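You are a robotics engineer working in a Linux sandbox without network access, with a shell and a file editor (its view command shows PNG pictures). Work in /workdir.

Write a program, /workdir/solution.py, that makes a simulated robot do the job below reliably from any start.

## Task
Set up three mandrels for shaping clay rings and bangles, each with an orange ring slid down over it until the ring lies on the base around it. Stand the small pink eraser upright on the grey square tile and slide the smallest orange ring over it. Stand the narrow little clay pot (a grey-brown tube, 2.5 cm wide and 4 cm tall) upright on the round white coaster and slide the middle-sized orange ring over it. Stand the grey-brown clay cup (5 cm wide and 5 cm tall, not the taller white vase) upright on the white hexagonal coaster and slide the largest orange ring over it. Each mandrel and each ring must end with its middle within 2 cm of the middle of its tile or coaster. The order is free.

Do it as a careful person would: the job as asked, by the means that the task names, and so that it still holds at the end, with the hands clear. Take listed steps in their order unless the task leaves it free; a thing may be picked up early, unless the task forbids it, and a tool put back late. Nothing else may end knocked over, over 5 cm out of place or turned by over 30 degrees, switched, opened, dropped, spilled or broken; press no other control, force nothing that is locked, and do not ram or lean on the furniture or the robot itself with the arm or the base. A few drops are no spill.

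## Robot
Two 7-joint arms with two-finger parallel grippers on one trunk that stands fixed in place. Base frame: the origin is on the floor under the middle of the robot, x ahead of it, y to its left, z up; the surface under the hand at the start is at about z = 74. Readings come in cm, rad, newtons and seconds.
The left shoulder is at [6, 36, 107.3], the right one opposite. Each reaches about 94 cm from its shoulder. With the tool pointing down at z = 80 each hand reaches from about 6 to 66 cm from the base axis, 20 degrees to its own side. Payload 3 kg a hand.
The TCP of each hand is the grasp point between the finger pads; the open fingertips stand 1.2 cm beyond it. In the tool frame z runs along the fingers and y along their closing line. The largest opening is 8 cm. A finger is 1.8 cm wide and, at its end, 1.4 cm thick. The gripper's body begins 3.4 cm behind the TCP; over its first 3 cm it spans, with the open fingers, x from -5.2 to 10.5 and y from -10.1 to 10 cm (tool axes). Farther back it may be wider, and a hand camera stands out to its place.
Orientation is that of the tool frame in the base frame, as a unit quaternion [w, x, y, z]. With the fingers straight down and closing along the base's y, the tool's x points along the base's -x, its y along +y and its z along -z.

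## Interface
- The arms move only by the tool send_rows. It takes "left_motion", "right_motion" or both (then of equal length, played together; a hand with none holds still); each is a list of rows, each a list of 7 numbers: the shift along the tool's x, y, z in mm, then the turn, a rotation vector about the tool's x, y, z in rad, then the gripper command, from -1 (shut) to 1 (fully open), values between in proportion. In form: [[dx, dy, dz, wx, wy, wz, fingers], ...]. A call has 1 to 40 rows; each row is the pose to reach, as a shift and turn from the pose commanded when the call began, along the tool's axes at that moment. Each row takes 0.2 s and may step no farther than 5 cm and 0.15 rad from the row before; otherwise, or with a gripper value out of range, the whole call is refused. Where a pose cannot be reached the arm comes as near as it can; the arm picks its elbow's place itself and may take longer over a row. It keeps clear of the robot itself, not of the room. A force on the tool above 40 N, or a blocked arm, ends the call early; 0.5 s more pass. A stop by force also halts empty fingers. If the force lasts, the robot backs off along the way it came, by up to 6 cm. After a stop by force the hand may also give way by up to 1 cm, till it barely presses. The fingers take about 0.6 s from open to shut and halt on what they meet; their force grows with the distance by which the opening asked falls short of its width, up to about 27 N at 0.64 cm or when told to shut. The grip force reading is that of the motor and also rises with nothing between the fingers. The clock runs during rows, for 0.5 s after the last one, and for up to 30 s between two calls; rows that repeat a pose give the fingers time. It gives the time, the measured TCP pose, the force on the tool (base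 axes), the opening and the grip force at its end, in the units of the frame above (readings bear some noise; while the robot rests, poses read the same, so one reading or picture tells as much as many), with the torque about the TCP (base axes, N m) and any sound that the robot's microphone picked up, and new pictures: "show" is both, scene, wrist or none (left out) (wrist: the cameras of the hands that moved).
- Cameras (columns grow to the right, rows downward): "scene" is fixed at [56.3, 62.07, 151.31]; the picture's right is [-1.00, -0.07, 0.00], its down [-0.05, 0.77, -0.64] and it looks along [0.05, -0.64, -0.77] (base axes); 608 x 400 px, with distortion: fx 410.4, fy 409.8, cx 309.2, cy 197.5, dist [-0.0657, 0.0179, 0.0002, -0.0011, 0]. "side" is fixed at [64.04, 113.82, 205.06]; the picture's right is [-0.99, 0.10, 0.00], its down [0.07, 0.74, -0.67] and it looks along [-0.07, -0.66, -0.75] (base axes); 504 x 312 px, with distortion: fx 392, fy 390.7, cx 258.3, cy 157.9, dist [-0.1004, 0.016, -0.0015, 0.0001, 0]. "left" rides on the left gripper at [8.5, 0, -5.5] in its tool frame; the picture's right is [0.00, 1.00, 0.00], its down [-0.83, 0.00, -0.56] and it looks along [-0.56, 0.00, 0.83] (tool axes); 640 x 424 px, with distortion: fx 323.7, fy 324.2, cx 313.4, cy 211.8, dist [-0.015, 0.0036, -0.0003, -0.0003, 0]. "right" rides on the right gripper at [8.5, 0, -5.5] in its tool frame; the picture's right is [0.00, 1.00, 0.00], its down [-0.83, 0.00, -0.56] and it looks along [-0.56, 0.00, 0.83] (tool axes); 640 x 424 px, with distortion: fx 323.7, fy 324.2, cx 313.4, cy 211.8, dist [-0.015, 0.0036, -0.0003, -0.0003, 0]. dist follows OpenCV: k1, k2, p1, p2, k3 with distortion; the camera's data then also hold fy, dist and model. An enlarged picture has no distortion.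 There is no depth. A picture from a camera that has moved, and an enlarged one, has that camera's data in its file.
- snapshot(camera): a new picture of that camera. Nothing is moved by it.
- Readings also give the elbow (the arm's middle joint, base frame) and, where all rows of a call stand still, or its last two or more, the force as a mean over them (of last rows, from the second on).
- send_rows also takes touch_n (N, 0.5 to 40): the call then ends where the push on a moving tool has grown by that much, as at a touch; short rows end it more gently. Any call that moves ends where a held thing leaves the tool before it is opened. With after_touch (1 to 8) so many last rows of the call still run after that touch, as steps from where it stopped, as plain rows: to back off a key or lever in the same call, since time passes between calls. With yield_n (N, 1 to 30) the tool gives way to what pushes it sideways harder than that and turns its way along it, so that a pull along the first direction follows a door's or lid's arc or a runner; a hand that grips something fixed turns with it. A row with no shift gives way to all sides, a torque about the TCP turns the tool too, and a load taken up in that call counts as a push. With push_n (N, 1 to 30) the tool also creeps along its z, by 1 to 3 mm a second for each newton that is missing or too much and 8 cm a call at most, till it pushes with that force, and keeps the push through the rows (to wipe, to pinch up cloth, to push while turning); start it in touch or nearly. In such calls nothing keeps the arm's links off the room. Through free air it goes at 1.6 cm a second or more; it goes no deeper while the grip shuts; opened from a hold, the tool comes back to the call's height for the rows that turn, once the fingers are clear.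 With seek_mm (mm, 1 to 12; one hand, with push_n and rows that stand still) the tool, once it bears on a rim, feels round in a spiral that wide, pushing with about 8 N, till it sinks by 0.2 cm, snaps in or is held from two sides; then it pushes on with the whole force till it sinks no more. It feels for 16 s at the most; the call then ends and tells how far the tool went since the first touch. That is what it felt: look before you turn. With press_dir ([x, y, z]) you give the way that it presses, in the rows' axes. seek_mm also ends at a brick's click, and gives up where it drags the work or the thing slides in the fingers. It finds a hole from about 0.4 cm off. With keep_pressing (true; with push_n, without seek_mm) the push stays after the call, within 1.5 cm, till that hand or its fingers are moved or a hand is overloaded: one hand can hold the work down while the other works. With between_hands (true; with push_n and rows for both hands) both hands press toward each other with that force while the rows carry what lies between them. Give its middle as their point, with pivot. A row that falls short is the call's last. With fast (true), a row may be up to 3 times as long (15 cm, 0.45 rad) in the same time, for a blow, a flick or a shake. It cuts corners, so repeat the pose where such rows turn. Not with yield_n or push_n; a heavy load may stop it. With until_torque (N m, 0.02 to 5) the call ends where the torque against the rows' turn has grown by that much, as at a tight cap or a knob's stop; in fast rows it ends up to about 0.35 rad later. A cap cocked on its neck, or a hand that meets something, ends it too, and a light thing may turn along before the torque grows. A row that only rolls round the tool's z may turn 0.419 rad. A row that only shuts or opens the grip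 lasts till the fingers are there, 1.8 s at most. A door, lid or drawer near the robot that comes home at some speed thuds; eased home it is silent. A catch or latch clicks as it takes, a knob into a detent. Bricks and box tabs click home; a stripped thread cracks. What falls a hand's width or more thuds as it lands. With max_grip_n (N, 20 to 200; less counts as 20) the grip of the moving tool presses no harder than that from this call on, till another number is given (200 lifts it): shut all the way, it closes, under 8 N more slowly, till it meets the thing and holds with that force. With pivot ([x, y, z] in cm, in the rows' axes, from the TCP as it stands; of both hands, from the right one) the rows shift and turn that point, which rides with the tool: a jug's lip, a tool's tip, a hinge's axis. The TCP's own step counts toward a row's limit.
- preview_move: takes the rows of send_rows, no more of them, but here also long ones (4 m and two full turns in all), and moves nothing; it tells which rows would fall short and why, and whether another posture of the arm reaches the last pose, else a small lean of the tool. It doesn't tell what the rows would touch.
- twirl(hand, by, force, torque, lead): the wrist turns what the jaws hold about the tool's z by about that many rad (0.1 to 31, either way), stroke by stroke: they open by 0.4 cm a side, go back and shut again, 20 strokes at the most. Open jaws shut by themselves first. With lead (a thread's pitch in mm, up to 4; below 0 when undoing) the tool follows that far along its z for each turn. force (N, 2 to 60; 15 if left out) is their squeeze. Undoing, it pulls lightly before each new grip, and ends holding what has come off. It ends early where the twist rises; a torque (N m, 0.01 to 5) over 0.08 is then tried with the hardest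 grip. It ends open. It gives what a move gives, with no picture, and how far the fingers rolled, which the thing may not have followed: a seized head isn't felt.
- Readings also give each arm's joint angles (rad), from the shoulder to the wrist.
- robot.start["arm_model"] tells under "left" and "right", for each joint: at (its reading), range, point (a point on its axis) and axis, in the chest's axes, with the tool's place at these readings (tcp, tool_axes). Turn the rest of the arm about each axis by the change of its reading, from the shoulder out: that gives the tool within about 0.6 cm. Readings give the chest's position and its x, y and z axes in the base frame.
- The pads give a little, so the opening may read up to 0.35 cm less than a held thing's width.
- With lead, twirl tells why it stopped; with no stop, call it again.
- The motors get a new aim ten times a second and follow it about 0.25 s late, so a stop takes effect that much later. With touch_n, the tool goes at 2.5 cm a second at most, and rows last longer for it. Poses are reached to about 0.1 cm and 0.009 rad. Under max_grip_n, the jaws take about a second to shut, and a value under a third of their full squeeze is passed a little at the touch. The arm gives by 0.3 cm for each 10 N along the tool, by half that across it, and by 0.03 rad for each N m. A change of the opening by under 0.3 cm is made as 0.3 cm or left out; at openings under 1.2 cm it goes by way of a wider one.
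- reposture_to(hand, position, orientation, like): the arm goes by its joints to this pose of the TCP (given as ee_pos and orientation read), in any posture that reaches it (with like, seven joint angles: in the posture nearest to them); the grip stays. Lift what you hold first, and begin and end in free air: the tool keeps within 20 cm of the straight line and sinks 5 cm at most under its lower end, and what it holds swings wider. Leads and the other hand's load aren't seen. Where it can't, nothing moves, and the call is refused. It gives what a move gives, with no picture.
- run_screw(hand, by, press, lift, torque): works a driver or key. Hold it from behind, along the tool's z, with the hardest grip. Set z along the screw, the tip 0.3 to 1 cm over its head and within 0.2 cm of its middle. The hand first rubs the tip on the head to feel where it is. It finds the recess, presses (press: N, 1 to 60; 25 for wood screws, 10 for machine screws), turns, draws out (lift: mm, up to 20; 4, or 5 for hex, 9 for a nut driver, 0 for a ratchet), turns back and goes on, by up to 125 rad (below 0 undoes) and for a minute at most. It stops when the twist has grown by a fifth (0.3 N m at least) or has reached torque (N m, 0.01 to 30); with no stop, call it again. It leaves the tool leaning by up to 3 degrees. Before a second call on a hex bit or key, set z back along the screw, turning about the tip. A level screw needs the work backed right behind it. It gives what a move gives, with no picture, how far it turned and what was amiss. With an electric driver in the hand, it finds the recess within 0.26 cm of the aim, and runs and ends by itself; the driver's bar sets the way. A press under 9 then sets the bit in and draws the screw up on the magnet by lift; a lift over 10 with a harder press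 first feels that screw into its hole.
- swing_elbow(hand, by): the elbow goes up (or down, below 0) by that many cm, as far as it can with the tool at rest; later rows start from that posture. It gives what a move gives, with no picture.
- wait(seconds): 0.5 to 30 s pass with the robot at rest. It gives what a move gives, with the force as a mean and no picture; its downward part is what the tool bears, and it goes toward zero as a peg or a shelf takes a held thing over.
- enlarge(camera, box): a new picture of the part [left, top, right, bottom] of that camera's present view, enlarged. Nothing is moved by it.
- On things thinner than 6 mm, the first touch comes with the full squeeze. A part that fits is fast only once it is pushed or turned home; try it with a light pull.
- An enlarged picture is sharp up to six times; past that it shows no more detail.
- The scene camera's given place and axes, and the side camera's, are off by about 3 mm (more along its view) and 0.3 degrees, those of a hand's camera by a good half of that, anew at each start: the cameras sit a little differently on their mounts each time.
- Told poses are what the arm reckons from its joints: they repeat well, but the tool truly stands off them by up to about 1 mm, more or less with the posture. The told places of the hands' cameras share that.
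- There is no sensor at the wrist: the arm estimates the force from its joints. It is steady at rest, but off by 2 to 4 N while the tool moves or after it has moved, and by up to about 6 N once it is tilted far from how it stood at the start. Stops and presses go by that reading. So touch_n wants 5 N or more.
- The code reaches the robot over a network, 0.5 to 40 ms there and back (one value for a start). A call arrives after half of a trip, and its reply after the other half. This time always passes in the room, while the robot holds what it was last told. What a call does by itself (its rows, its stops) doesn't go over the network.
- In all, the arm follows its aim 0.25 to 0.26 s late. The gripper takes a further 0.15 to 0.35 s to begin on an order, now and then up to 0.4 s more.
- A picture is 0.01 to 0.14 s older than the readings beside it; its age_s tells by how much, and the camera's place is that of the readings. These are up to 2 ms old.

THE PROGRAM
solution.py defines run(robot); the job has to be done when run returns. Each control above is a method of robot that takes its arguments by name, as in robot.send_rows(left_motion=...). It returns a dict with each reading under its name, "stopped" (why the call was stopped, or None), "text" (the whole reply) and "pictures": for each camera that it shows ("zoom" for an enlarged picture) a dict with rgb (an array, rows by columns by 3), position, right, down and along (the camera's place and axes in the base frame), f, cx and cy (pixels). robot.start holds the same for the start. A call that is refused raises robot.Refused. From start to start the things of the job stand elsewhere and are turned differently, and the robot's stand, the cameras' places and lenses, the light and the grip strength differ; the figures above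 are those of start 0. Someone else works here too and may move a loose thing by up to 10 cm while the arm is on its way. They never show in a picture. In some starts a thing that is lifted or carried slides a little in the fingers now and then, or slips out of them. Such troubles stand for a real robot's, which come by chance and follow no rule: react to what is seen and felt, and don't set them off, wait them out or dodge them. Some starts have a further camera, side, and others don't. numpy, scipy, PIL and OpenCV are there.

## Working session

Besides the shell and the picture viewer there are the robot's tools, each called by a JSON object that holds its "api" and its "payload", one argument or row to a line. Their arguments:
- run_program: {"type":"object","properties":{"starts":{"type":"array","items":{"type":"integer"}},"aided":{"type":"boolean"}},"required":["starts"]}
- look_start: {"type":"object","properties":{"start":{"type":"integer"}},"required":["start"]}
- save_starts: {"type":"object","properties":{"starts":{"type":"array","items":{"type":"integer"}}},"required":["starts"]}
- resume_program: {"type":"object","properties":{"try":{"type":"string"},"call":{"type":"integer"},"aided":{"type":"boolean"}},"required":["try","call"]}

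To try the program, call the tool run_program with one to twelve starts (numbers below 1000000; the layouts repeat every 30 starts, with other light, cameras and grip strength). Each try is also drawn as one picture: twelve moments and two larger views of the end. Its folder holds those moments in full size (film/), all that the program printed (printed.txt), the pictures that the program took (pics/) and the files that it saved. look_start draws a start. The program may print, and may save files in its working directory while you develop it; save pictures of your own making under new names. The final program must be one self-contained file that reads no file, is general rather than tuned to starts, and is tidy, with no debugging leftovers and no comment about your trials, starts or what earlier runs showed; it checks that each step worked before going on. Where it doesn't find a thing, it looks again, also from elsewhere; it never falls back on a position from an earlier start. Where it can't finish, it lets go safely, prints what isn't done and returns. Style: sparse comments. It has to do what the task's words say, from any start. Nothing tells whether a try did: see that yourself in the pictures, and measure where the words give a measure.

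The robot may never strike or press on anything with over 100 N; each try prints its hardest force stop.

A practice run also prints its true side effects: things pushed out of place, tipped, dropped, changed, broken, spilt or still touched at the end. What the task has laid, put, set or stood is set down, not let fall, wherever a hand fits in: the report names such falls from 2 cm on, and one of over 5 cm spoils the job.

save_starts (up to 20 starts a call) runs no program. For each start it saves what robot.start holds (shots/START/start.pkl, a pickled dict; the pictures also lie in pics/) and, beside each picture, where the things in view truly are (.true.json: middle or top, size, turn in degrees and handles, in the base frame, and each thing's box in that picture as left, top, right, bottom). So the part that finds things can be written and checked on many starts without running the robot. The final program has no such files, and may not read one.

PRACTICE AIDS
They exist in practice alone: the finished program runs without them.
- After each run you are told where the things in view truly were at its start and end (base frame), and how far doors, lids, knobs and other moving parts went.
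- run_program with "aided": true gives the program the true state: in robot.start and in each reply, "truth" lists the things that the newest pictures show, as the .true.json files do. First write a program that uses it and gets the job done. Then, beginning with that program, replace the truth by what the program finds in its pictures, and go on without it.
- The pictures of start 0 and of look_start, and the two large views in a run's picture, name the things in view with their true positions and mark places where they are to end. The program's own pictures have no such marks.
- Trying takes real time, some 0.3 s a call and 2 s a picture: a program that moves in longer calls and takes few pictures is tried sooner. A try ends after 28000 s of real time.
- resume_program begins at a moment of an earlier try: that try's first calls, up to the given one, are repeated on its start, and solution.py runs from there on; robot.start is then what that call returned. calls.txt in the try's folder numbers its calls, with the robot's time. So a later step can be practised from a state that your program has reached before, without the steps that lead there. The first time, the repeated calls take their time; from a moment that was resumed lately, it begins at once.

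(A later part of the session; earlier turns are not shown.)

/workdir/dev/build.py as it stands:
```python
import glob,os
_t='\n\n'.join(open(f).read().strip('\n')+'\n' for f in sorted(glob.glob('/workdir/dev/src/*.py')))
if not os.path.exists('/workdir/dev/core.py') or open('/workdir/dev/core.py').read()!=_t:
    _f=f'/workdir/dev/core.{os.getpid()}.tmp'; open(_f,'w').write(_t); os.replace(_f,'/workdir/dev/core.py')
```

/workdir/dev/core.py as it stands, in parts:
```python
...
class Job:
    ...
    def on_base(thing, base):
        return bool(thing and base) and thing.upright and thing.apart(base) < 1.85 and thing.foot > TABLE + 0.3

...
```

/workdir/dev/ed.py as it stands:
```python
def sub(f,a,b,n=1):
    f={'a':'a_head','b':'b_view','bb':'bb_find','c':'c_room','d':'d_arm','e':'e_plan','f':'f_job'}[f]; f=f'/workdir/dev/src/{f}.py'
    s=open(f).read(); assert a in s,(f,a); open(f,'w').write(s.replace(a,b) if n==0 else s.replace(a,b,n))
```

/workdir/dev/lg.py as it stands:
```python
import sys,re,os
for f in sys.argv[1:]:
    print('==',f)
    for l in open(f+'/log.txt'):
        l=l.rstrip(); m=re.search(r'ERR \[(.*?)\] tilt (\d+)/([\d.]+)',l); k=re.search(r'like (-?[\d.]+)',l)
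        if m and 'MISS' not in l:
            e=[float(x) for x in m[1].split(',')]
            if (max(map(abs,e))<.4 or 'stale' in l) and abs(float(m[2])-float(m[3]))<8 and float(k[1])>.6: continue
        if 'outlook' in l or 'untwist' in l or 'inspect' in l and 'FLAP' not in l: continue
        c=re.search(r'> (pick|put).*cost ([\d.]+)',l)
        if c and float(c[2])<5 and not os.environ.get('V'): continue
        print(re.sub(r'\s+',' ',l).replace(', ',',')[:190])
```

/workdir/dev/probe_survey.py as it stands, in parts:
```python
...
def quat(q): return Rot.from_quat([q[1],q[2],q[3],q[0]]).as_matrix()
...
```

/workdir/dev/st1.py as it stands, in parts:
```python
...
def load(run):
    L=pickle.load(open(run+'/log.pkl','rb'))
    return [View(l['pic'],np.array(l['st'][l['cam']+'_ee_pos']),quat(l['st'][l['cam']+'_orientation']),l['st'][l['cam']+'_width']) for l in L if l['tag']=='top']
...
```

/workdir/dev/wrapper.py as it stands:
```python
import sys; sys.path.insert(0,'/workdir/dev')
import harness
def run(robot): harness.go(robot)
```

{"api": "run_program", "payload": {
  "starts": [359,342,337,341]
}}

```text
start 359: the program ran to its end; ended at 313 s after 207 calls; force stops 0; side effects: damp cup tipped; picture: runs/021_start359/film.png
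truly, at the start (base frame, cm): pink eraser middle [64.4, -16.5, 75.2], turned 11.0 degrees; damp clay tile middle [57.2, -17.7, 74.3], turned -55.0 degrees; small shaping ring middle [66.0, 10.0, 75.0], turned -90.0 degrees; tall clay pot middle [37.2, 9.0, 76.1], turned -90.0 degrees; round clay coaster middle [53.0, 0.5, 74.3], turned -90.0 degrees; medium shaping ring middle [67.8, 19.5, 75.0], turned 95.0 degrees; damp clay cup middle [29.9, -27.8, 76.5], turned 42.0 degrees; hexagonal clay coaster middle [63.0, 0.0, 74.3], turned -90.0 degrees; large shaping ring middle [64.0, 27.0, 75.0], turned -90.0 degrees; near side flap middle [53.9, -22.6, 87.1], turned to 78.0 degrees (shut -90.0, open 78.0); far side flap middle [55.8, -40.7, 89.4], turned to 26.0 degrees (shut -90.0, open 26.0); back end flap middle [69.2, -31.1, 88.3], turned to 48.0 degrees (shut -90.0, open 48.0); cardboard box middle [54.9, -32.7, 80.2], turned -84.0 degrees; clay pack middle [56.1, -32.5, 77.4], turned -83.0 degrees; packing paper middle [63.7, -34.2, 81.2], its own corners [[63.0, -28.4, 74.4], [61.1, -37.9, 74.4], [61.1, -38.0, 85.9], [63.5, -28.2, 86.8]], 11% lying open; clay pack middle [47.8, -33.5, 77.4], turned -85.0 degrees
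truly, at the end (base frame, cm): pink eraser middle [57.2, -16.4, 75.9], turned 9.0 degrees; damp clay tile middle [57.2, -17.7, 74.3], turned -55.0 degrees; small shaping ring middle [57.1, -16.7, 75.7], turned -103.0 degrees; tall clay pot middle [53.1, 0.7, 76.7], turned -180.0 degrees; round clay coaster middle [53.0, 0.5, 74.3], turned -90.0 degrees; medium shaping ring middle [53.2, 1.2, 75.7], turned 71.0 degrees; damp clay cup middle [32.4, -33.2, 76.3], turned 24.0 degrees; hexagonal clay coaster middle [63.0, 0.0, 74.3], turned -90.0 degrees; large shaping ring middle [64.0, 27.0, 75.0], turned -90.0 degrees; art brush middle [64.0, 65.6, 86.6], turned -72.0 degrees; art brush middle [65.0, 66.3, 86.6], turned -40.0 degrees; art brush middle [65.5, 67.9, 86.6], turned 8.0 degrees; art brush middle [64.8, 69.0, 86.4], turned 5.0 degrees; far side flap middle [55.8, -40.7, 89.4], turned to 26.0 degrees (shut -90.0, open 26.0); brush jar middle [63.3, 67.6, 81.5], turned -90.0 degrees; wooden modelling spatula middle [46.5, 63.3, 74.2], turned 0.0 degrees
truly, parts that move: near side flap turns from -90 (shut) to 78 (open) degrees: 78 at the start, 78 to 78 on the way, 78 at the end; far side flap turns from -90 (shut) to 26 (open) degrees: 26 at the start, 26 to 26 on the way, 26 at the end; back end flap turns from -90 (shut) to 48 (open) degrees: 48 at the start, 48 to 48 on the way, 48 at the end; front end flap turns from -90 (shut) to 22 (open) degrees: 22 at the start, 22 to 22 on the way, 22 at the end; ink pad lid turns from 0 (shut) to 180 (open) degrees: 180 at the start, 180 to 180 on the way, 180 at the end
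Trying again: the hand was stopped on its way.
Not done: the clay cup on the hexagonal coaster with the largest ring round it.

start 342: the program crashed; ended at 139 s after 89 calls; force stops 1, the hardest at 40 N; side effects: pink cap is still touched; picture: runs/021_start342/film.png
truly, at the start (base frame, cm): pink eraser middle [31.1, -29.1, 75.2], turned 36.0 degrees; damp clay tile middle [58.5, -17.7, 74.3], turned 127.0 degrees; small shaping ring middle [61.0, 10.0, 75.0], turned -90.0 degrees; tall clay pot middle [32.2, 9.0, 76.1], turned -90.0 degrees; round clay coaster middle [48.0, 0.5, 74.3], turned -90.0 degrees; medium shaping ring middle [61.0, 18.0, 75.0], turned -90.0 degrees; damp clay cup middle [26.0, -11.0, 76.6], turned -90.0 degrees; hexagonal clay coaster middle [45.3, -16.8, 74.3], turned 76.0 degrees; large shaping ring middle [60.5, 25.9, 75.0], turned 168.0 degrees; near side flap middle [48.9, -22.6, 87.1], turned to 78.0 degrees (shut -90.0, open 78.0); back end flap middle [64.2, -31.1, 88.3], turned to 48.0 degrees (shut -90.0, open 48.0); far side flap middle [50.8, -40.7, 89.4], turned to 26.0 degrees (shut -90.0, open 26.0); front end flap middle [36.8, -34.1, 89.2], turned to 22.0 degrees (shut -90.0, open 22.0); packing paper middle [58.7, -34.2, 81.2], its own corners [[58.0, -28.4, 74.4], [56.1, -37.9, 74.4], [56.1, -38.0, 85.9], [58.5, -28.2, 86.8]], 11% lying open; cardboard box middle [49.9, -32.7, 80.2], turned -84.0 degrees; clay pack middle [51.1, -32.5, 77.4], turned -83.0 degrees
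truly, at the end (base frame, cm): pink eraser middle [57.1, -13.5, 89.5], turned -74.0 degrees; damp clay tile middle [58.5, -17.7, 74.3], turned 127.0 degrees; small shaping ring middle [61.0, 10.0, 75.0], turned -90.0 degrees; tall clay pot middle [32.2, 9.0, 76.1], turned -90.0 degrees; round clay coaster middle [48.0, 0.5, 74.3], turned -90.0 degrees; medium shaping ring middle [61.0, 18.0, 75.0], turned -90.0 degrees; damp clay cup middle [26.0, -11.0, 76.6], turned -90.0 degrees; hexagonal clay coaster middle [45.3, -16.8, 74.3], turned 76.0 degrees; large shaping ring middle [60.5, 25.9, 75.0], turned 168.0 degrees; near side flap middle [48.9, -22.6, 87.1], turned to 78.0 degrees (shut -90.0, open 78.0); back end flap middle [64.2, -31.1, 88.3], turned to 48.0 degrees (shut -90.0, open 48.0); clay crumb middle [46.6, -9.7, 74.3], turned -50.0 degrees; clay crumb middle [46.7, -8.8, 74.2], turned -90.0 degrees; packing paper middle [58.7, -34.2, 81.2], its own corners [[58.0, -28.4, 74.4], [56.1, -37.9, 74.4], [56.1, -38.0, 85.9], [58.5, -28.2, 86.8]], 11% lying open; cardboard box middle [49.9, -32.7, 80.2], turned -84.0 degrees; clay pack middle [51.1, -32.5, 77.4], turned -83.0 degrees
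truly, parts that move: near side flap turns from -90 (shut) to 78 (open) degrees: 78 at the start, 78 to 78 on the way, 78 at the end; back end flap turns from -90 (shut) to 48 (open) degrees: 48 at the start, 48 to 48 on the way, 48 at the end; far side flap turns from -90 (shut) to 26 (open) degrees: 26 at the start, 26 to 26 on the way, 26 at the end; front end flap turns from -90 (shut) to 22 (open) degrees: 22 at the start, 22 to 22 on the way, 22 at the end
Trying again: the hand was stopped on its way.
Traceback (most recent call last):
  File "solution.py", line 1431, in run
    Job(robot).do()
    ~~~~~~~~~~~~~^^
  File "solution.py", line 1407, in do
    if not self.turn():
           ~~~~~~~~~^^
  File "solution.py", line 1391, in turn
    self.deliver(dict(self.open_steps()).get(self.load.name) if self.attempts < 3 else None)
                 ~~~~^^^^^^^^^^^^^^^^^^^
  File "solution.py", line 1343, in open_steps
    stood = self.on_base(self.things[mandrel], self.things[base])
                         ~~~~~~~~~~~^^^^^^^^^
KeyError: 'eraser'

start 337: the program ran to its end; ended at 364 s after 242 calls; force stops 1, the hardest at 40 N; side effects: none; picture: runs/021_start337/film.png
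truly, at the start (base frame, cm): pink eraser middle [53.5, -33.5, 75.2], turned -33.0 degrees; damp clay tile middle [67.1, -10.3, 74.3], turned -109.0 degrees; small shaping ring middle [81.6, -8.0, 75.0], turned 130.0 degrees; tall clay pot middle [55.8, 14.6, 76.1], turned 96.0 degrees; round clay coaster middle [68.0, 5.5, 74.3], turned -90.0 degrees; medium shaping ring middle [82.4, 16.5, 75.0], turned 87.0 degrees; damp clay cup middle [42.2, -5.6, 76.5], turned -6.0 degrees; hexagonal clay coaster middle [81.4, 0.8, 74.3], turned 173.0 degrees; large shaping ring middle [81.6, 29.6, 75.0], turned -137.0 degrees; front end flap middle [56.8, -29.1, 89.2], turned to 22.0 degrees (shut -90.0, open 22.0); near side flap middle [68.9, -17.6, 87.1], turned to 78.0 degrees (shut -90.0, open 78.0); far side flap middle [70.8, -35.7, 89.4], turned to 26.0 degrees (shut -90.0, open 26.0); clay pack middle [62.8, -28.5, 77.4], turned -85.0 degrees; cardboard box middle [69.9, -27.7, 80.2], turned -84.0 degrees; yellow slip cup middle [53.5, -17.1, 75.6], turned -90.0 degrees; clay pack middle [71.1, -27.5, 77.4], turned -83.0 degrees
truly, at the end (base frame, cm): pink eraser middle [67.1, -9.8, 75.9], turned 18.0 degrees; damp clay tile middle [67.1, -10.3, 74.3], turned -109.0 degrees; small shaping ring middle [67.1, -10.1, 75.7], turned 118.0 degrees; tall clay pot middle [67.9, 5.6, 76.7], turned 77.0 degrees; round clay coaster middle [68.0, 5.5, 74.3], turned -90.0 degrees; medium shaping ring middle [67.8, 5.7, 75.7], turned 65.0 degrees; damp clay cup middle [81.1, 1.1, 77.2], turned 74.0 degrees; hexagonal clay coaster middle [81.4, 0.8, 74.3], turned 173.0 degrees; large shaping ring middle [81.0, 1.0, 75.7], turned -135.0 degrees; pink sponge middle [60.0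, 48.5, 75.6]; front end flap middle [56.8, -29.1, 89.2], turned to 22.0 degrees (shut -90.0, open 22.0); far side flap middle [70.8, -35.7, 89.4], turned to 26.0 degrees (shut -90.0, open 26.0); rubber stamp middle [70.5, 49.5, 77.7], turned -80.0 degrees; emery cloth middle [54.1, 40.0, 74.3], its own corners [[49.1, 42.6, 75.5], [44.7, 35.4, 74.4], [65.8, 38.7, 74.5], [62.4, 43.4, 74.0]], 100% lying open; sanding sponge middle [44.3, 32.2, 75.3]
truly, parts that move: front end flap turns from -90 (shut) to 22 (open) degrees: 22 at the start, 22 to 22 on the way, 22 at the end; near side flap turns from -90 (shut) to 78 (open) degrees: 78 at the start, 78 to 78 on the way, 78 at the end; far side flap turns from -90 (shut) to 26 (open) degrees: 26 at the start, 26 to 26 on the way, 26 at the end; back end flap turns from -90 (shut) to 48 (open) degrees: 48 at the start, 48 to 48 on the way, 48 at the end
Trying again: the smallest ring is not where it was.

start 341: the program ran to its end; ended at 309 s after 213 calls; force stops 0; side effects: none; picture: runs/021_start341/film.png
truly, at the start (base frame, cm): pink eraser middle [59.2, -19.8, 75.2], turned 146.0 degrees; damp clay tile middle [67.1, -15.7, 74.3], turned -3.0 degrees; small shaping ring middle [65.1, 7.1, 75.0], turned 163.0 degrees; tall clay pot middle [41.1, 7.0, 76.1], turned 137.0 degrees; round clay coaster middle [54.4, 0.7, 74.3], turned -3.0 degrees; medium shaping ring middle [63.8, 18.9, 75.0], turned -79.0 degrees; damp clay cup middle [31.0, -11.0, 76.6], turned -90.0 degrees; hexagonal clay coaster middle [63.0, 0.0, 74.3], turned -90.0 degrees; large shaping ring middle [64.0, 27.0, 75.0], turned -90.0 degrees; near side flap middle [53.9, -22.6, 87.1], turned to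 78.0 degrees (shut -90.0, open 78.0); back end flap middle [69.2, -31.1, 88.3], turned to 48.0 degrees (shut -90.0, open 48.0); packing paper middle [63.7, -34.2, 81.2], its own corners [[63.0, -28.4, 74.4], [61.1, -37.9, 74.4], [61.1, -38.0, 85.9], [63.5, -28.2, 86.8]], 11% lying open; far side flap middle [55.8, -40.7, 89.4], turned to 26.0 degrees (shut -90.0, open 26.0); cardboard box middle [54.9, -32.7, 80.2], turned -84.0 degrees; ball stylus middle [52.1, 24.2, 74.5], turned -61.0 degrees; clay pack middle [56.1, -32.5, 77.4], turned -83.0 degrees
truly, at the end (base frame, cm): pink eraser middle [66.3, -14.9, 75.9], turned -114.0 degrees; damp clay tile middle [67.1, -15.7, 74.3], turned -3.0 degrees; small shaping ring middle [66.3, -14.9, 75.7], turned 143.0 degrees; tall clay pot middle [54.4, 0.8, 76.7], turned 127.0 degrees; round clay coaster middle [54.4, 0.7, 74.3], turned -3.0 degrees; medium shaping ring middle [54.5, 0.7, 75.7], turned -148.0 degrees; damp clay cup middle [63.1, 0.1, 77.2], turned -90.0 degrees; hexagonal clay coaster middle [63.0, -0.1, 74.3], turned -90.0 degrees; large shaping ring middle [63.1, -0.1, 75.7], turned -120.0 degrees; art brush middle [64.0, 65.6, 86.6], turned -72.0 degrees; art brush middle [65.0, 66.3, 86.6], turned -40.0 degrees; art brush middle [64.8, 69.0, 86.4], turned 5.0 degrees; art brush middle [65.5, 67.9, 86.6], turned 8.0 degrees; far side flap middle [55.8, -40.7, 89.4], turned to 26.0 degrees (shut -90.0, open 26.0); brush jar middle [63.3, 67.6, 81.5], turned -90.0 degrees; wooden modelling spatula middle [46.5, 63.3, 74.2], turned 0.0 degrees
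truly, parts that move: near side flap turns from -90 (shut) to 78 (open) degrees: 78 at the start, 78 to 78 on the way, 78 at the end; back end flap turns from -90 (shut) to 48 (open) degrees: 48 at the start, 48 to 48 on the way, 48 at the end; far side flap turns from -90 (shut) to 26 (open) degrees: 26 at the start, 26 to 26 on the way, 26 at the end; front end flap turns from -90 (shut) to 22 (open) degrees: 22 at the start, 22 to 22 on the way, 22 at the end
```

```bash
cd /workdir; cp dev/wrapper.py solution.py; head -3 runs/021_start342/calls.txt | cut -c1-300; grep -n -i "stop" runs/021_start3{42,37,59}/calls.txt | cut -c1-260 | head -30; ls runs/021_start342 runs/021_start342/pics | head -30
```

```text
1 1.4 s send_rows
2 2.5 s send_rows
3 2.5 s snapshot
runs/021_start342:
calls.txt
film
film.png
pics
printed.txt
solution.py

runs/021_start342/pics:
000_left.json
000_left.png
000_right.json
000_right.png
000_scene.json
000_scene.png
000_side.json
000_side.png
003_left.json
003_left.png
004_right.json
004_right.png
006_left.json
006_left.png
007_right.json
007_right.png
010_left.json
010_left.png
011_right.json
011_right.png
013_left.json
```

View /workdir/runs/021_start342/film.png

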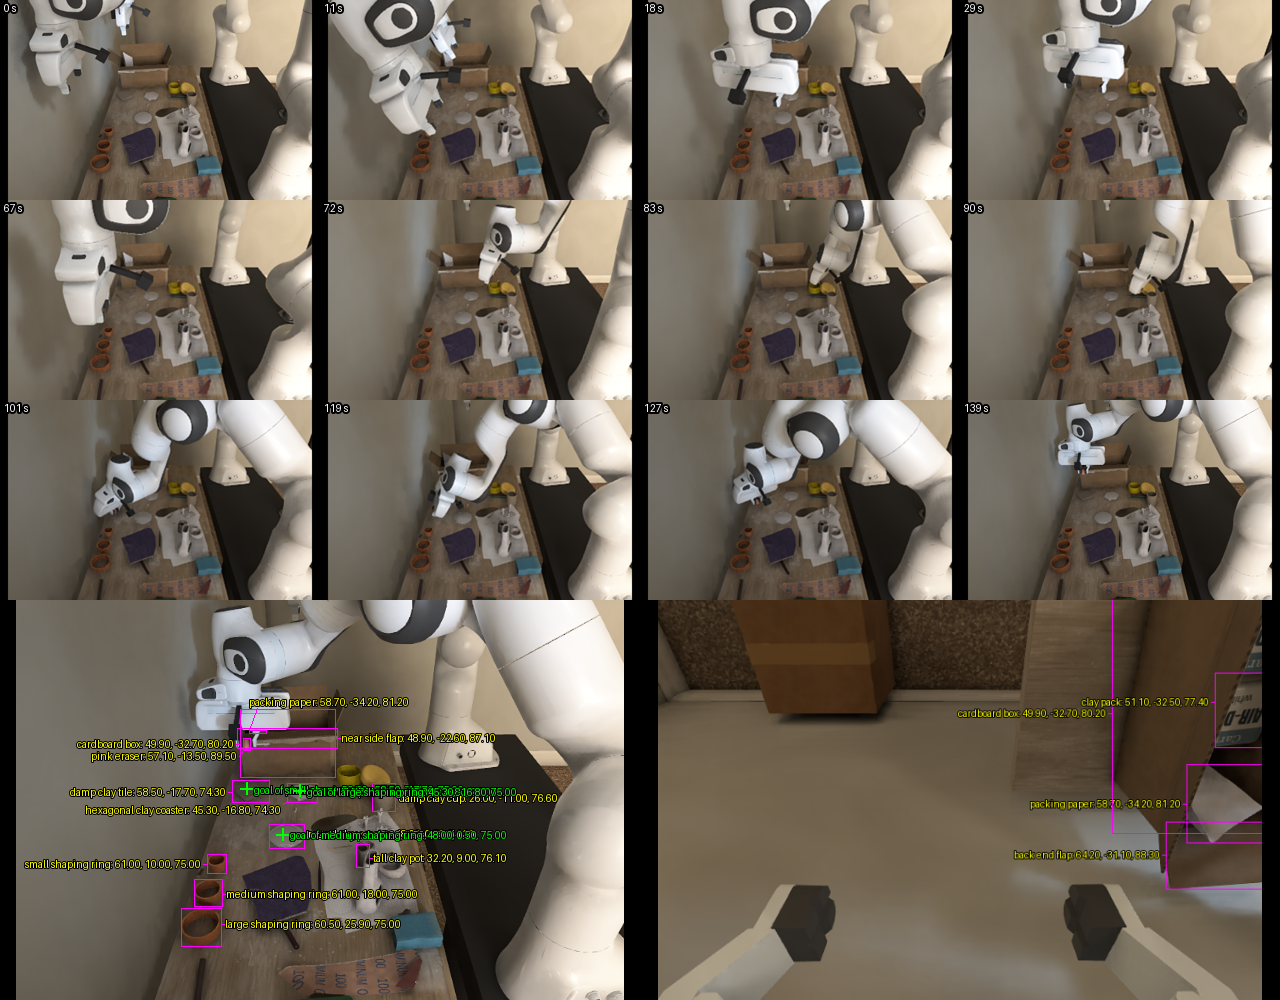

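View /workdir/runs/021_start359/film.png

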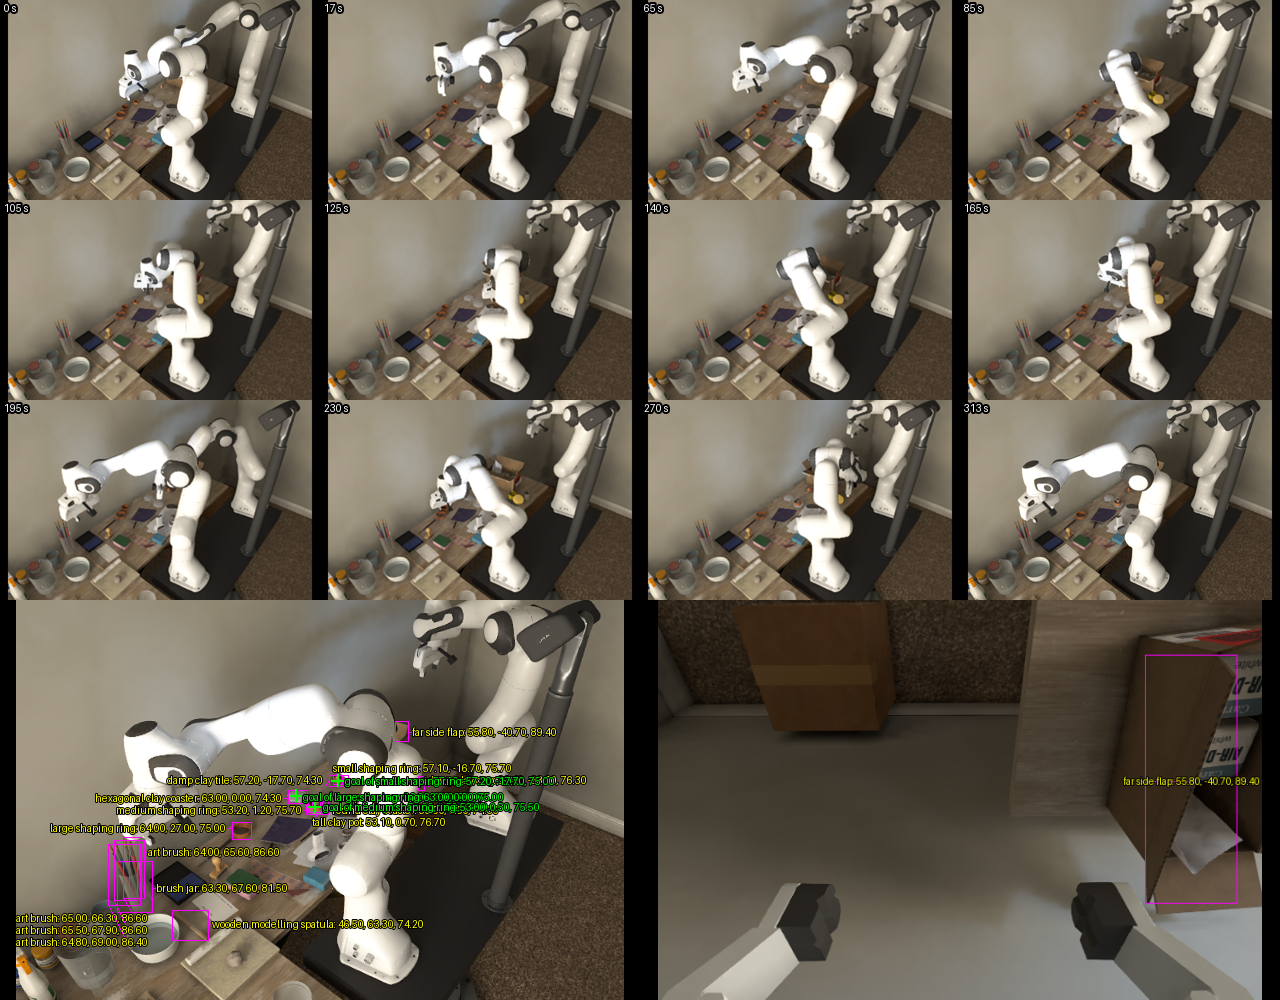

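```bash
cd /workdir; python3 - <<'E'
import sys; sys.path.insert(0,'dev')
from ed import sub
sub('f',"stood = self.on_base(self.things[mandrel], self.things[base])","stood = self.on_base(self.things.get(mandrel), self.things[base])")
E
python3 dev/build.py; cat runs/021_start359/calls.txt | sed -n 150,207p | awk '{printf "%s:%s:%s ", $1,$2,substr($4,1,4)}'
```

```text
150:226.2:snap 151:228.7:send 152:230.2:send 153:230.2:snap 154:231.2:send 155:233.5:send 156:235.0:send 157:236.5:send 158:236.6:snap 159:239.2:send 160:239.2:snap 161:240.3:send 162:243.0:send 163:243.0:snap 164:245.1:send 165:247.2:send 166:247.2:snap 167:250.9:send 168:252.1:repo 169:253.8:send 170:255.9:send 171:255.9:snap 172:258.6:send 173:258.6:snap 174:261.2:send 175:262.8:send 176:262.8:snap 177:263.8:send 178:265.8:send 179:267.6:send 180:268.7:repo 181:268.7:snap 182:270.2:send 183:270.2:snap 184:271.8:send 185:273.6:send 186:273.7:snap 187:278.8:send 188:280.3:repo 189:282.2:send 190:284.0:send 191:285.7:send 192:287.4:send 193:289.4:send 194:291.1:send 195:292.8:send 196:292.8:snap 197:297.2:send 198:298.6:repo 199:300.1:send 200:300.2:snap 201:304.8:send 202:306.8:send 203:309.2:send 204:311.4:repo 205:313.1:send 
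```

{"api": "run_program", "payload": {
  "starts": [342,337,359],
  "aided": true
}}

```text
start 342: the program ran to its end; ended at 389 s after 247 calls; force stops 1, the hardest at 74 N; side effects: none; picture: runs/022_start342/film.png
truly, at the start (base frame, cm): pink eraser middle [31.1, -29.1, 75.2], turned 36.0 degrees; damp clay tile middle [58.5, -17.7, 74.3], turned 127.0 degrees; small shaping ring middle [61.0, 10.0, 75.0], turned -90.0 degrees; tall clay pot middle [32.2, 9.0, 76.1], turned -90.0 degrees; round clay coaster middle [48.0, 0.5, 74.3], turned -90.0 degrees; medium shaping ring middle [61.0, 18.0, 75.0], turned -90.0 degrees; damp clay cup middle [26.0, -11.0, 76.6], turned -90.0 degrees; hexagonal clay coaster middle [45.3, -16.8, 74.3], turned 76.0 degrees; large shaping ring middle [60.5, 25.9, 75.0], turned 168.0 degrees; near side flap middle [48.9, -22.6, 87.1], turned to 78.0 degrees (shut -90.0, open 78.0); back end flap middle [64.2, -31.1, 88.3], turned to 48.0 degrees (shut -90.0, open 48.0); far side flap middle [50.8, -40.7, 89.4], turned to 26.0 degrees (shut -90.0, open 26.0); front end flap middle [36.8, -34.1, 89.2], turned to 22.0 degrees (shut -90.0, open 22.0); packing paper middle [58.7, -34.2, 81.2], its own corners [[58.0, -28.4, 74.4], [56.1, -37.9, 74.4], [56.1, -38.0, 85.9], [58.5, -28.2, 86.8]], 11% lying open; cardboard box middle [49.9, -32.7, 80.2], turned -84.0 degrees; clay pack middle [51.1, -32.5, 77.4], turned -83.0 degrees
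truly, at the end (base frame, cm): pink eraser middle [58.4, -16.3, 75.9], turned 86.0 degrees; damp clay tile middle [58.5, -17.7, 74.3], turned 127.0 degrees; small shaping ring middle [58.3, -16.5, 75.7], turned -110.0 degrees; tall clay pot middle [48.0, 0.6, 76.7], turned -150.0 degrees; round clay coaster middle [48.0, 0.5, 74.3], turned -90.0 degrees; medium shaping ring middle [47.9, 0.7, 75.7], turned -160.0 degrees; damp clay cup middle [45.4, -16.4, 77.2], turned -40.0 degrees; hexagonal clay coaster middle [45.3, -16.8, 74.3], turned 76.0 degrees; large shaping ring middle [45.4, -16.6, 75.7], turned 148.0 degrees; art brush middle [59.0, 65.6, 86.6], turned -72.0 degrees; art brush middle [60.0, 66.3, 86.6], turned -40.0 degrees; art brush middle [60.5, 67.9, 86.6], turned 8.0 degrees; art brush middle [59.8, 69.0, 86.4], turned 5.0 degrees; far side flap middle [50.8, -40.7, 89.4], turned to 26.0 degrees (shut -90.0, open 26.0); brush jar middle [58.3, 67.6, 81.5], turned -90.0 degrees; wooden modelling spatula middle [41.5, 63.3, 74.2], turned 0.0 degrees
truly, parts that move: near side flap turns from -90 (shut) to 78 (open) degrees: 78 at the start, 78 to 78 on the way, 78 at the end; back end flap turns from -90 (shut) to 48 (open) degrees: 48 at the start, 48 to 48 on the way, 48 at the end; far side flap turns from -90 (shut) to 26 (open) degrees: 26 at the start, 26 to 26 on the way, 26 at the end; front end flap turns from -90 (shut) to 22 (open) degrees: 22 at the start, 22 to 22 on the way, 22 at the end
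Trying again: the hand was stopped on its way.
Trying again: the left arm fell short.

start 337: the program ran to its end; ended at 335 s after 225 calls; force stops 0; side effects: none; picture: runs/022_start337/film.png
truly, at the start (base frame, cm): pink eraser middle [53.5, -33.5, 75.2], turned -33.0 degrees; damp clay tile middle [67.1, -10.3, 74.3], turned -109.0 degrees; small shaping ring middle [81.6, -8.0, 75.0], turned 130.0 degrees; tall clay pot middle [55.8, 14.6, 76.1], turned 96.0 degrees; round clay coaster middle [68.0, 5.5, 74.3], turned -90.0 degrees; medium shaping ring middle [82.4, 16.5, 75.0], turned 87.0 degrees; damp clay cup middle [42.2, -5.6, 76.5], turned -6.0 degrees; hexagonal clay coaster middle [81.4, 0.8, 74.3], turned 173.0 degrees; large shaping ring middle [81.6, 29.6, 75.0], turned -137.0 degrees; front end flap middle [56.8, -29.1, 89.2], turned to 22.0 degrees (shut -90.0, open 22.0); near side flap middle [68.9, -17.6, 87.1], turned to 78.0 degrees (shut -90.0, open 78.0); far side flap middle [70.8, -35.7, 89.4], turned to 26.0 degrees (shut -90.0, open 26.0); clay pack middle [62.8, -28.5, 77.4], turned -85.0 degrees; cardboard box middle [69.9, -27.7, 80.2], turned -84.0 degrees; yellow slip cup middle [53.5, -17.1, 75.6], turned -90.0 degrees; clay pack middle [71.1, -27.5, 77.4], turned -83.0 degrees
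truly, at the end (base frame, cm): pink eraser middle [66.8, -9.9, 75.9], turned 175.0 degrees; damp clay tile middle [67.1, -10.3, 74.3], turned -109.0 degrees; small shaping ring middle [66.9, -9.7, 75.7], turned 59.0 degrees; tall clay pot middle [67.9, 5.6, 76.7], turned 77.0 degrees; round clay coaster middle [68.1, 5.4, 74.3], turned -90.0 degrees; medium shaping ring middle [67.8, 5.7, 75.7], turned 67.0 degrees; damp clay cup middle [81.2, 1.1, 77.2], turned 73.0 degrees; hexagonal clay coaster middle [81.4, 0.8, 74.3], turned 173.0 degrees; large shaping ring middle [81.1, 1.1, 75.7], turned -137.0 degrees; pink sponge middle [60.0, 48.5, 75.6]; front end flap middle [56.8, -29.1, 89.2], turned to 22.0 degrees (shut -90.0, open 22.0); far side flap middle [70.8, -35.7, 89.4], turned to 26.0 degrees (shut -90.0, open 26.0); rubber stamp middle [70.5, 49.5, 77.7], turned -80.0 degrees; emery cloth middle [54.1, 40.0, 74.3], its own corners [[49.1, 42.6, 75.5], [44.7, 35.4, 74.4], [65.8, 38.7, 74.5], [62.4, 43.4, 74.0]], 100% lying open; sanding sponge middle [44.3, 32.2, 75.3]
truly, parts that move: front end flap turns from -90 (shut) to 22 (open) degrees: 22 at the start, 22 to 22 on the way, 22 at the end; near side flap turns from -90 (shut) to 78 (open) degrees: 78 at the start, 78 to 78 on the way, 78 at the end; far side flap turns from -90 (shut) to 26 (open) degrees: 26 at the start, 26 to 26 on the way, 26 at the end; back end flap turns from -90 (shut) to 48 (open) degrees: 48 at the start, 48 to 48 on the way, 48 at the end
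Trying again: the pink eraser is not where it was.

start 359: the program ran to its end; ended at 305 s after 206 calls; force stops 0; side effects: none; picture: runs/022_start359/film.png
truly, at the start (base frame, cm): pink eraser middle [64.4, -16.5, 75.2], turned 11.0 degrees; damp clay tile middle [57.2, -17.7, 74.3], turned -55.0 degrees; small shaping ring middle [66.0, 10.0, 75.0], turned -90.0 degrees; tall clay pot middle [37.2, 9.0, 76.1], turned -90.0 degrees; round clay coaster middle [53.0, 0.5, 74.3], turned -90.0 degrees; medium shaping ring middle [67.8, 19.5, 75.0], turned 95.0 degrees; damp clay cup middle [29.9, -27.8, 76.5], turned 42.0 degrees; hexagonal clay coaster middle [63.0, 0.0, 74.3], turned -90.0 degrees; large shaping ring middle [64.0, 27.0, 75.0], turned -90.0 degrees; near side flap middle [53.9, -22.6, 87.1], turned to 78.0 degrees (shut -90.0, open 78.0); far side flap middle [55.8, -40.7, 89.4], turned to 26.0 degrees (shut -90.0, open 26.0); back end flap middle [69.2, -31.1, 88.3], turned to 48.0 degrees (shut -90.0, open 48.0); cardboard box middle [54.9, -32.7, 80.2], turned -84.0 degrees; clay pack middle [56.1, -32.5, 77.4], turned -83.0 degrees; packing paper middle [63.7, -34.2, 81.2], its own corners [[63.0, -28.4, 74.4], [61.1, -37.9, 74.4], [61.1, -38.0, 85.9], [63.5, -28.2, 86.8]], 11% lying open; clay pack middle [47.8, -33.5, 77.4], turned -85.0 degrees
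truly, at the end (base frame, cm): pink eraser middle [57.1, -16.3, 75.9], turned 10.0 degrees; damp clay tile middle [57.2, -17.7, 74.3], turned -55.0 degrees; small shaping ring middle [57.1, -16.7, 75.7], turned -120.0 degrees; tall clay pot middle [53.1, 0.7, 76.7], turned -180.0 degrees; round clay coaster middle [53.0, 0.5, 74.3], turned -90.0 degrees; medium shaping ring middle [53.0, 0.7, 75.7], turned 54.0 degrees; damp clay cup middle [63.2, 0.0, 77.2], turned 153.0 degrees; hexagonal clay coaster middle [63.0, 0.0, 74.3], turned -90.0 degrees; large shaping ring middle [63.1, 0.0, 75.7], turned -90.0 degrees; art brush middle [64.0, 65.6, 86.6], turned -72.0 degrees; art brush middle [65.0, 66.3, 86.6], turned -40.0 degrees; art brush middle [65.5, 67.9, 86.6], turned 8.0 degrees; art brush middle [64.8, 69.0, 86.4], turned 5.0 degrees; far side flap middle [55.8, -40.7, 89.4], turned to 26.0 degrees (shut -90.0, open 26.0); brush jar middle [63.3, 67.6, 81.5], turned -90.0 degrees; wooden modelling spatula middle [46.5, 63.3, 74.2], turned 0.0 degrees
truly, parts that move: near side flap turns from -90 (shut) to 78 (open) degrees: 78 at the start, 78 to 78 on the way, 78 at the end; far side flap turns from -90 (shut) to 26 (open) degrees: 26 at the start, 26 to 26 on the way, 26 at the end; back end flap turns from -90 (shut) to 48 (open) degrees: 48 at the start, 48 to 48 on the way, 48 at the end; front end flap turns from -90 (shut) to 22 (open) degrees: 22 at the start, 22 to 22 on the way, 22 at the end; ink pad lid turns from 0 (shut) to 180 (open) degrees: 180 at the start, 180 to 180 on the way, 180 at the end
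```

```bash
cd /workdir; python3 dev/lg.py runs/022_*; cat > dev/mv.py <<'E'
import pickle,sys,numpy as np
sys.path.insert(0,'/workdir/dev'); from base import quat
np.set_printoptions(precision=2,suppress=True,linewidth=200)
M=pickle.load(open(f'runs/{sys.argv[1]}/moves.pkl','rb')); h=sys.argv[4] if len(sys.argv)>4 else 'left'
for n,name,tag,st,kw in M:
    if int(sys.argv[2])<=n<=int(sys.argv[3]) and name!='snapshot':
        a=quat(st[h+'_orientation']); print(n,name[:4],tag[:4],np.array(st[h+'_ee_pos']).round(1),round(np.degrees(np.arctan2(-a[0,1],a[1,1]))),round(np.degrees(np.arctan2(a[2,0],-a[2,2]))),np.array(st[h+'_joint angles']),np.array(st[h+'_force']).round(),st[h+'_width'])
E
```

```text
== runs/022_start337
[0 0s] > survey
[37 34s] > pick eraser right [53.29,-33.57,75.85,40.0,-30.0] aside 5 cost 10.0
[42 73s] TRUTH MOVED eraser [53.5,-33.5,75.2] -> [48.1,-39.5,75.2] tilt 0 yaw -33.0 -46.0
[42 73s] PRINT Trying again: the pink eraser is not where it was.
[42 73s] > look_round [53.42,-33.46,75.2]
[58 94s] load [0.14,-0.03,0.62] up -17 w 1.46 like 0.38 ERR [0.07,0.0,0.0] tilt 0/1
[59 96s] > put goal(tile,None,[0.0,0.0]) right [67.09,-10.16,76.59,-60.0,-12.97] aside 3 cost 12.2
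[68 110s] load [-0.07,0.04,0.91] up -16 w 1.44 like 0.88 ERR [0.18,-0.32,-0.4] tilt 3/4
[74 116s] > pick small right [81.43,-7.86,75.79,140.0,34.0] aside 5 cost 6.3
[112 182s] load [0.14,-0.07,0.72] up -29 w 3.28 like 0.42 ERR [-0.08,-0.31,0.08] tilt 5/3
[136 212s] load [-0.03,-0.0,1.28] up -0 w 2.49 like 0.57 ERR [-0.09,-0.04,-0.19] tilt 4/4
[219 323s] > leave
[225 335s] END
== runs/022_start342
[0 0s] > survey
[38 33s] > pick eraser left [30.96,-29.11,75.88,-20.0,-17.0] aside 3 cost 37.9
[45 74s] find eraser 1 eraser@[31.03,-29.09,75.2] like 0.52 ERR [-0.07,0.01,0.0] tilt 0/0
[47 76s] find eraser 1 eraser@[31.05,-29.06,75.2] like 0.42 ERR [-0.05,0.04,0.0] tilt 0/0
[50 81s] load [0.07,-0.01,0.6] up -17 w 1.4 like 0.12 ERR [-0.05,0.04,-0.1] tilt 0/0
[79 122s] > put goal(tile,None,[0.0,1.1]) left [58.37,-16.19,76.62,-90.0,-34.93] aside 3 cost 5.5
[83 128s] find tile 1 tile@[58.43,-17.49,74.35] like 0.60 ERR [-0.07,0.21,0.05] tilt 0/0
[128 207s] send_rows pick {} stopped in row 2 (left hand): the force on the tool passed its limit at 74 N (the readings are from after the stop); the commanded pose is now the measured one
[128 207s] PRINT Trying again: the hand was stopped on its way.
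[128 207s] > look_round [60.2,19.56,92.39,-76.33,-0.94]
[129 209s] PRINT Trying again: the left arm fell short.
[129 209s] > unwind left
[134 216s] > look_round [60.2,19.56,92.39,-76.33,-0.94]
[162 259s] > pick small left [60.85,10.25,75.79,-70.0,-34.0] aside 0 cost 5.0
[174 280s] > put goal(tile,eraser,[0.0,0.0]) left [58.26,-16.16,76.61,-90.0,-37.36] aside 3 cost 13.0
[208 328s] find cup 1 cup@[45.44,-16.43,77.2] like 0.18 ERR [0.04,-0.03,0.0] tilt 0/1
[218 342s] > put goal(hex,cup,[0.0,0.0]) left [45.41,-16.28,77.46,-90.0,-33.92] aside 3 cost 5.1
[223 351s] find cup 1 cup@[45.44,-16.36,77.2] like 0.59 ERR [0.04,0.04,0.0] tilt 0/1
[240 374s] > leave
[247 389s] END
== runs/022_start359
[0 0s] > survey
[37 34s] > pick eraser left [64.41,-16.14,75.85,-90.0,-30.0] aside 3 cost 18.0
[62 98s] > pick small left [65.85,10.22,75.79,-60.0,-34.0] aside 5 cost 7.8
[71 113s] > put goal(tile,eraser,[0.0,0.0]) left [57.03,-16.16,76.6,-90.0,-34.56] aside 3 cost 5.6
[80 125s] load [0.38,0.04,0.82] up -35 w 3.3 like 0.59 ERR [0.05,0.24,-0.09] tilt 1/0
[142 215s] > pick cup left [29.88,-27.82,78.04,-140.0,12.0] aside 0 cost 7.2
[199 293s] > leave
[205 304s] END
```

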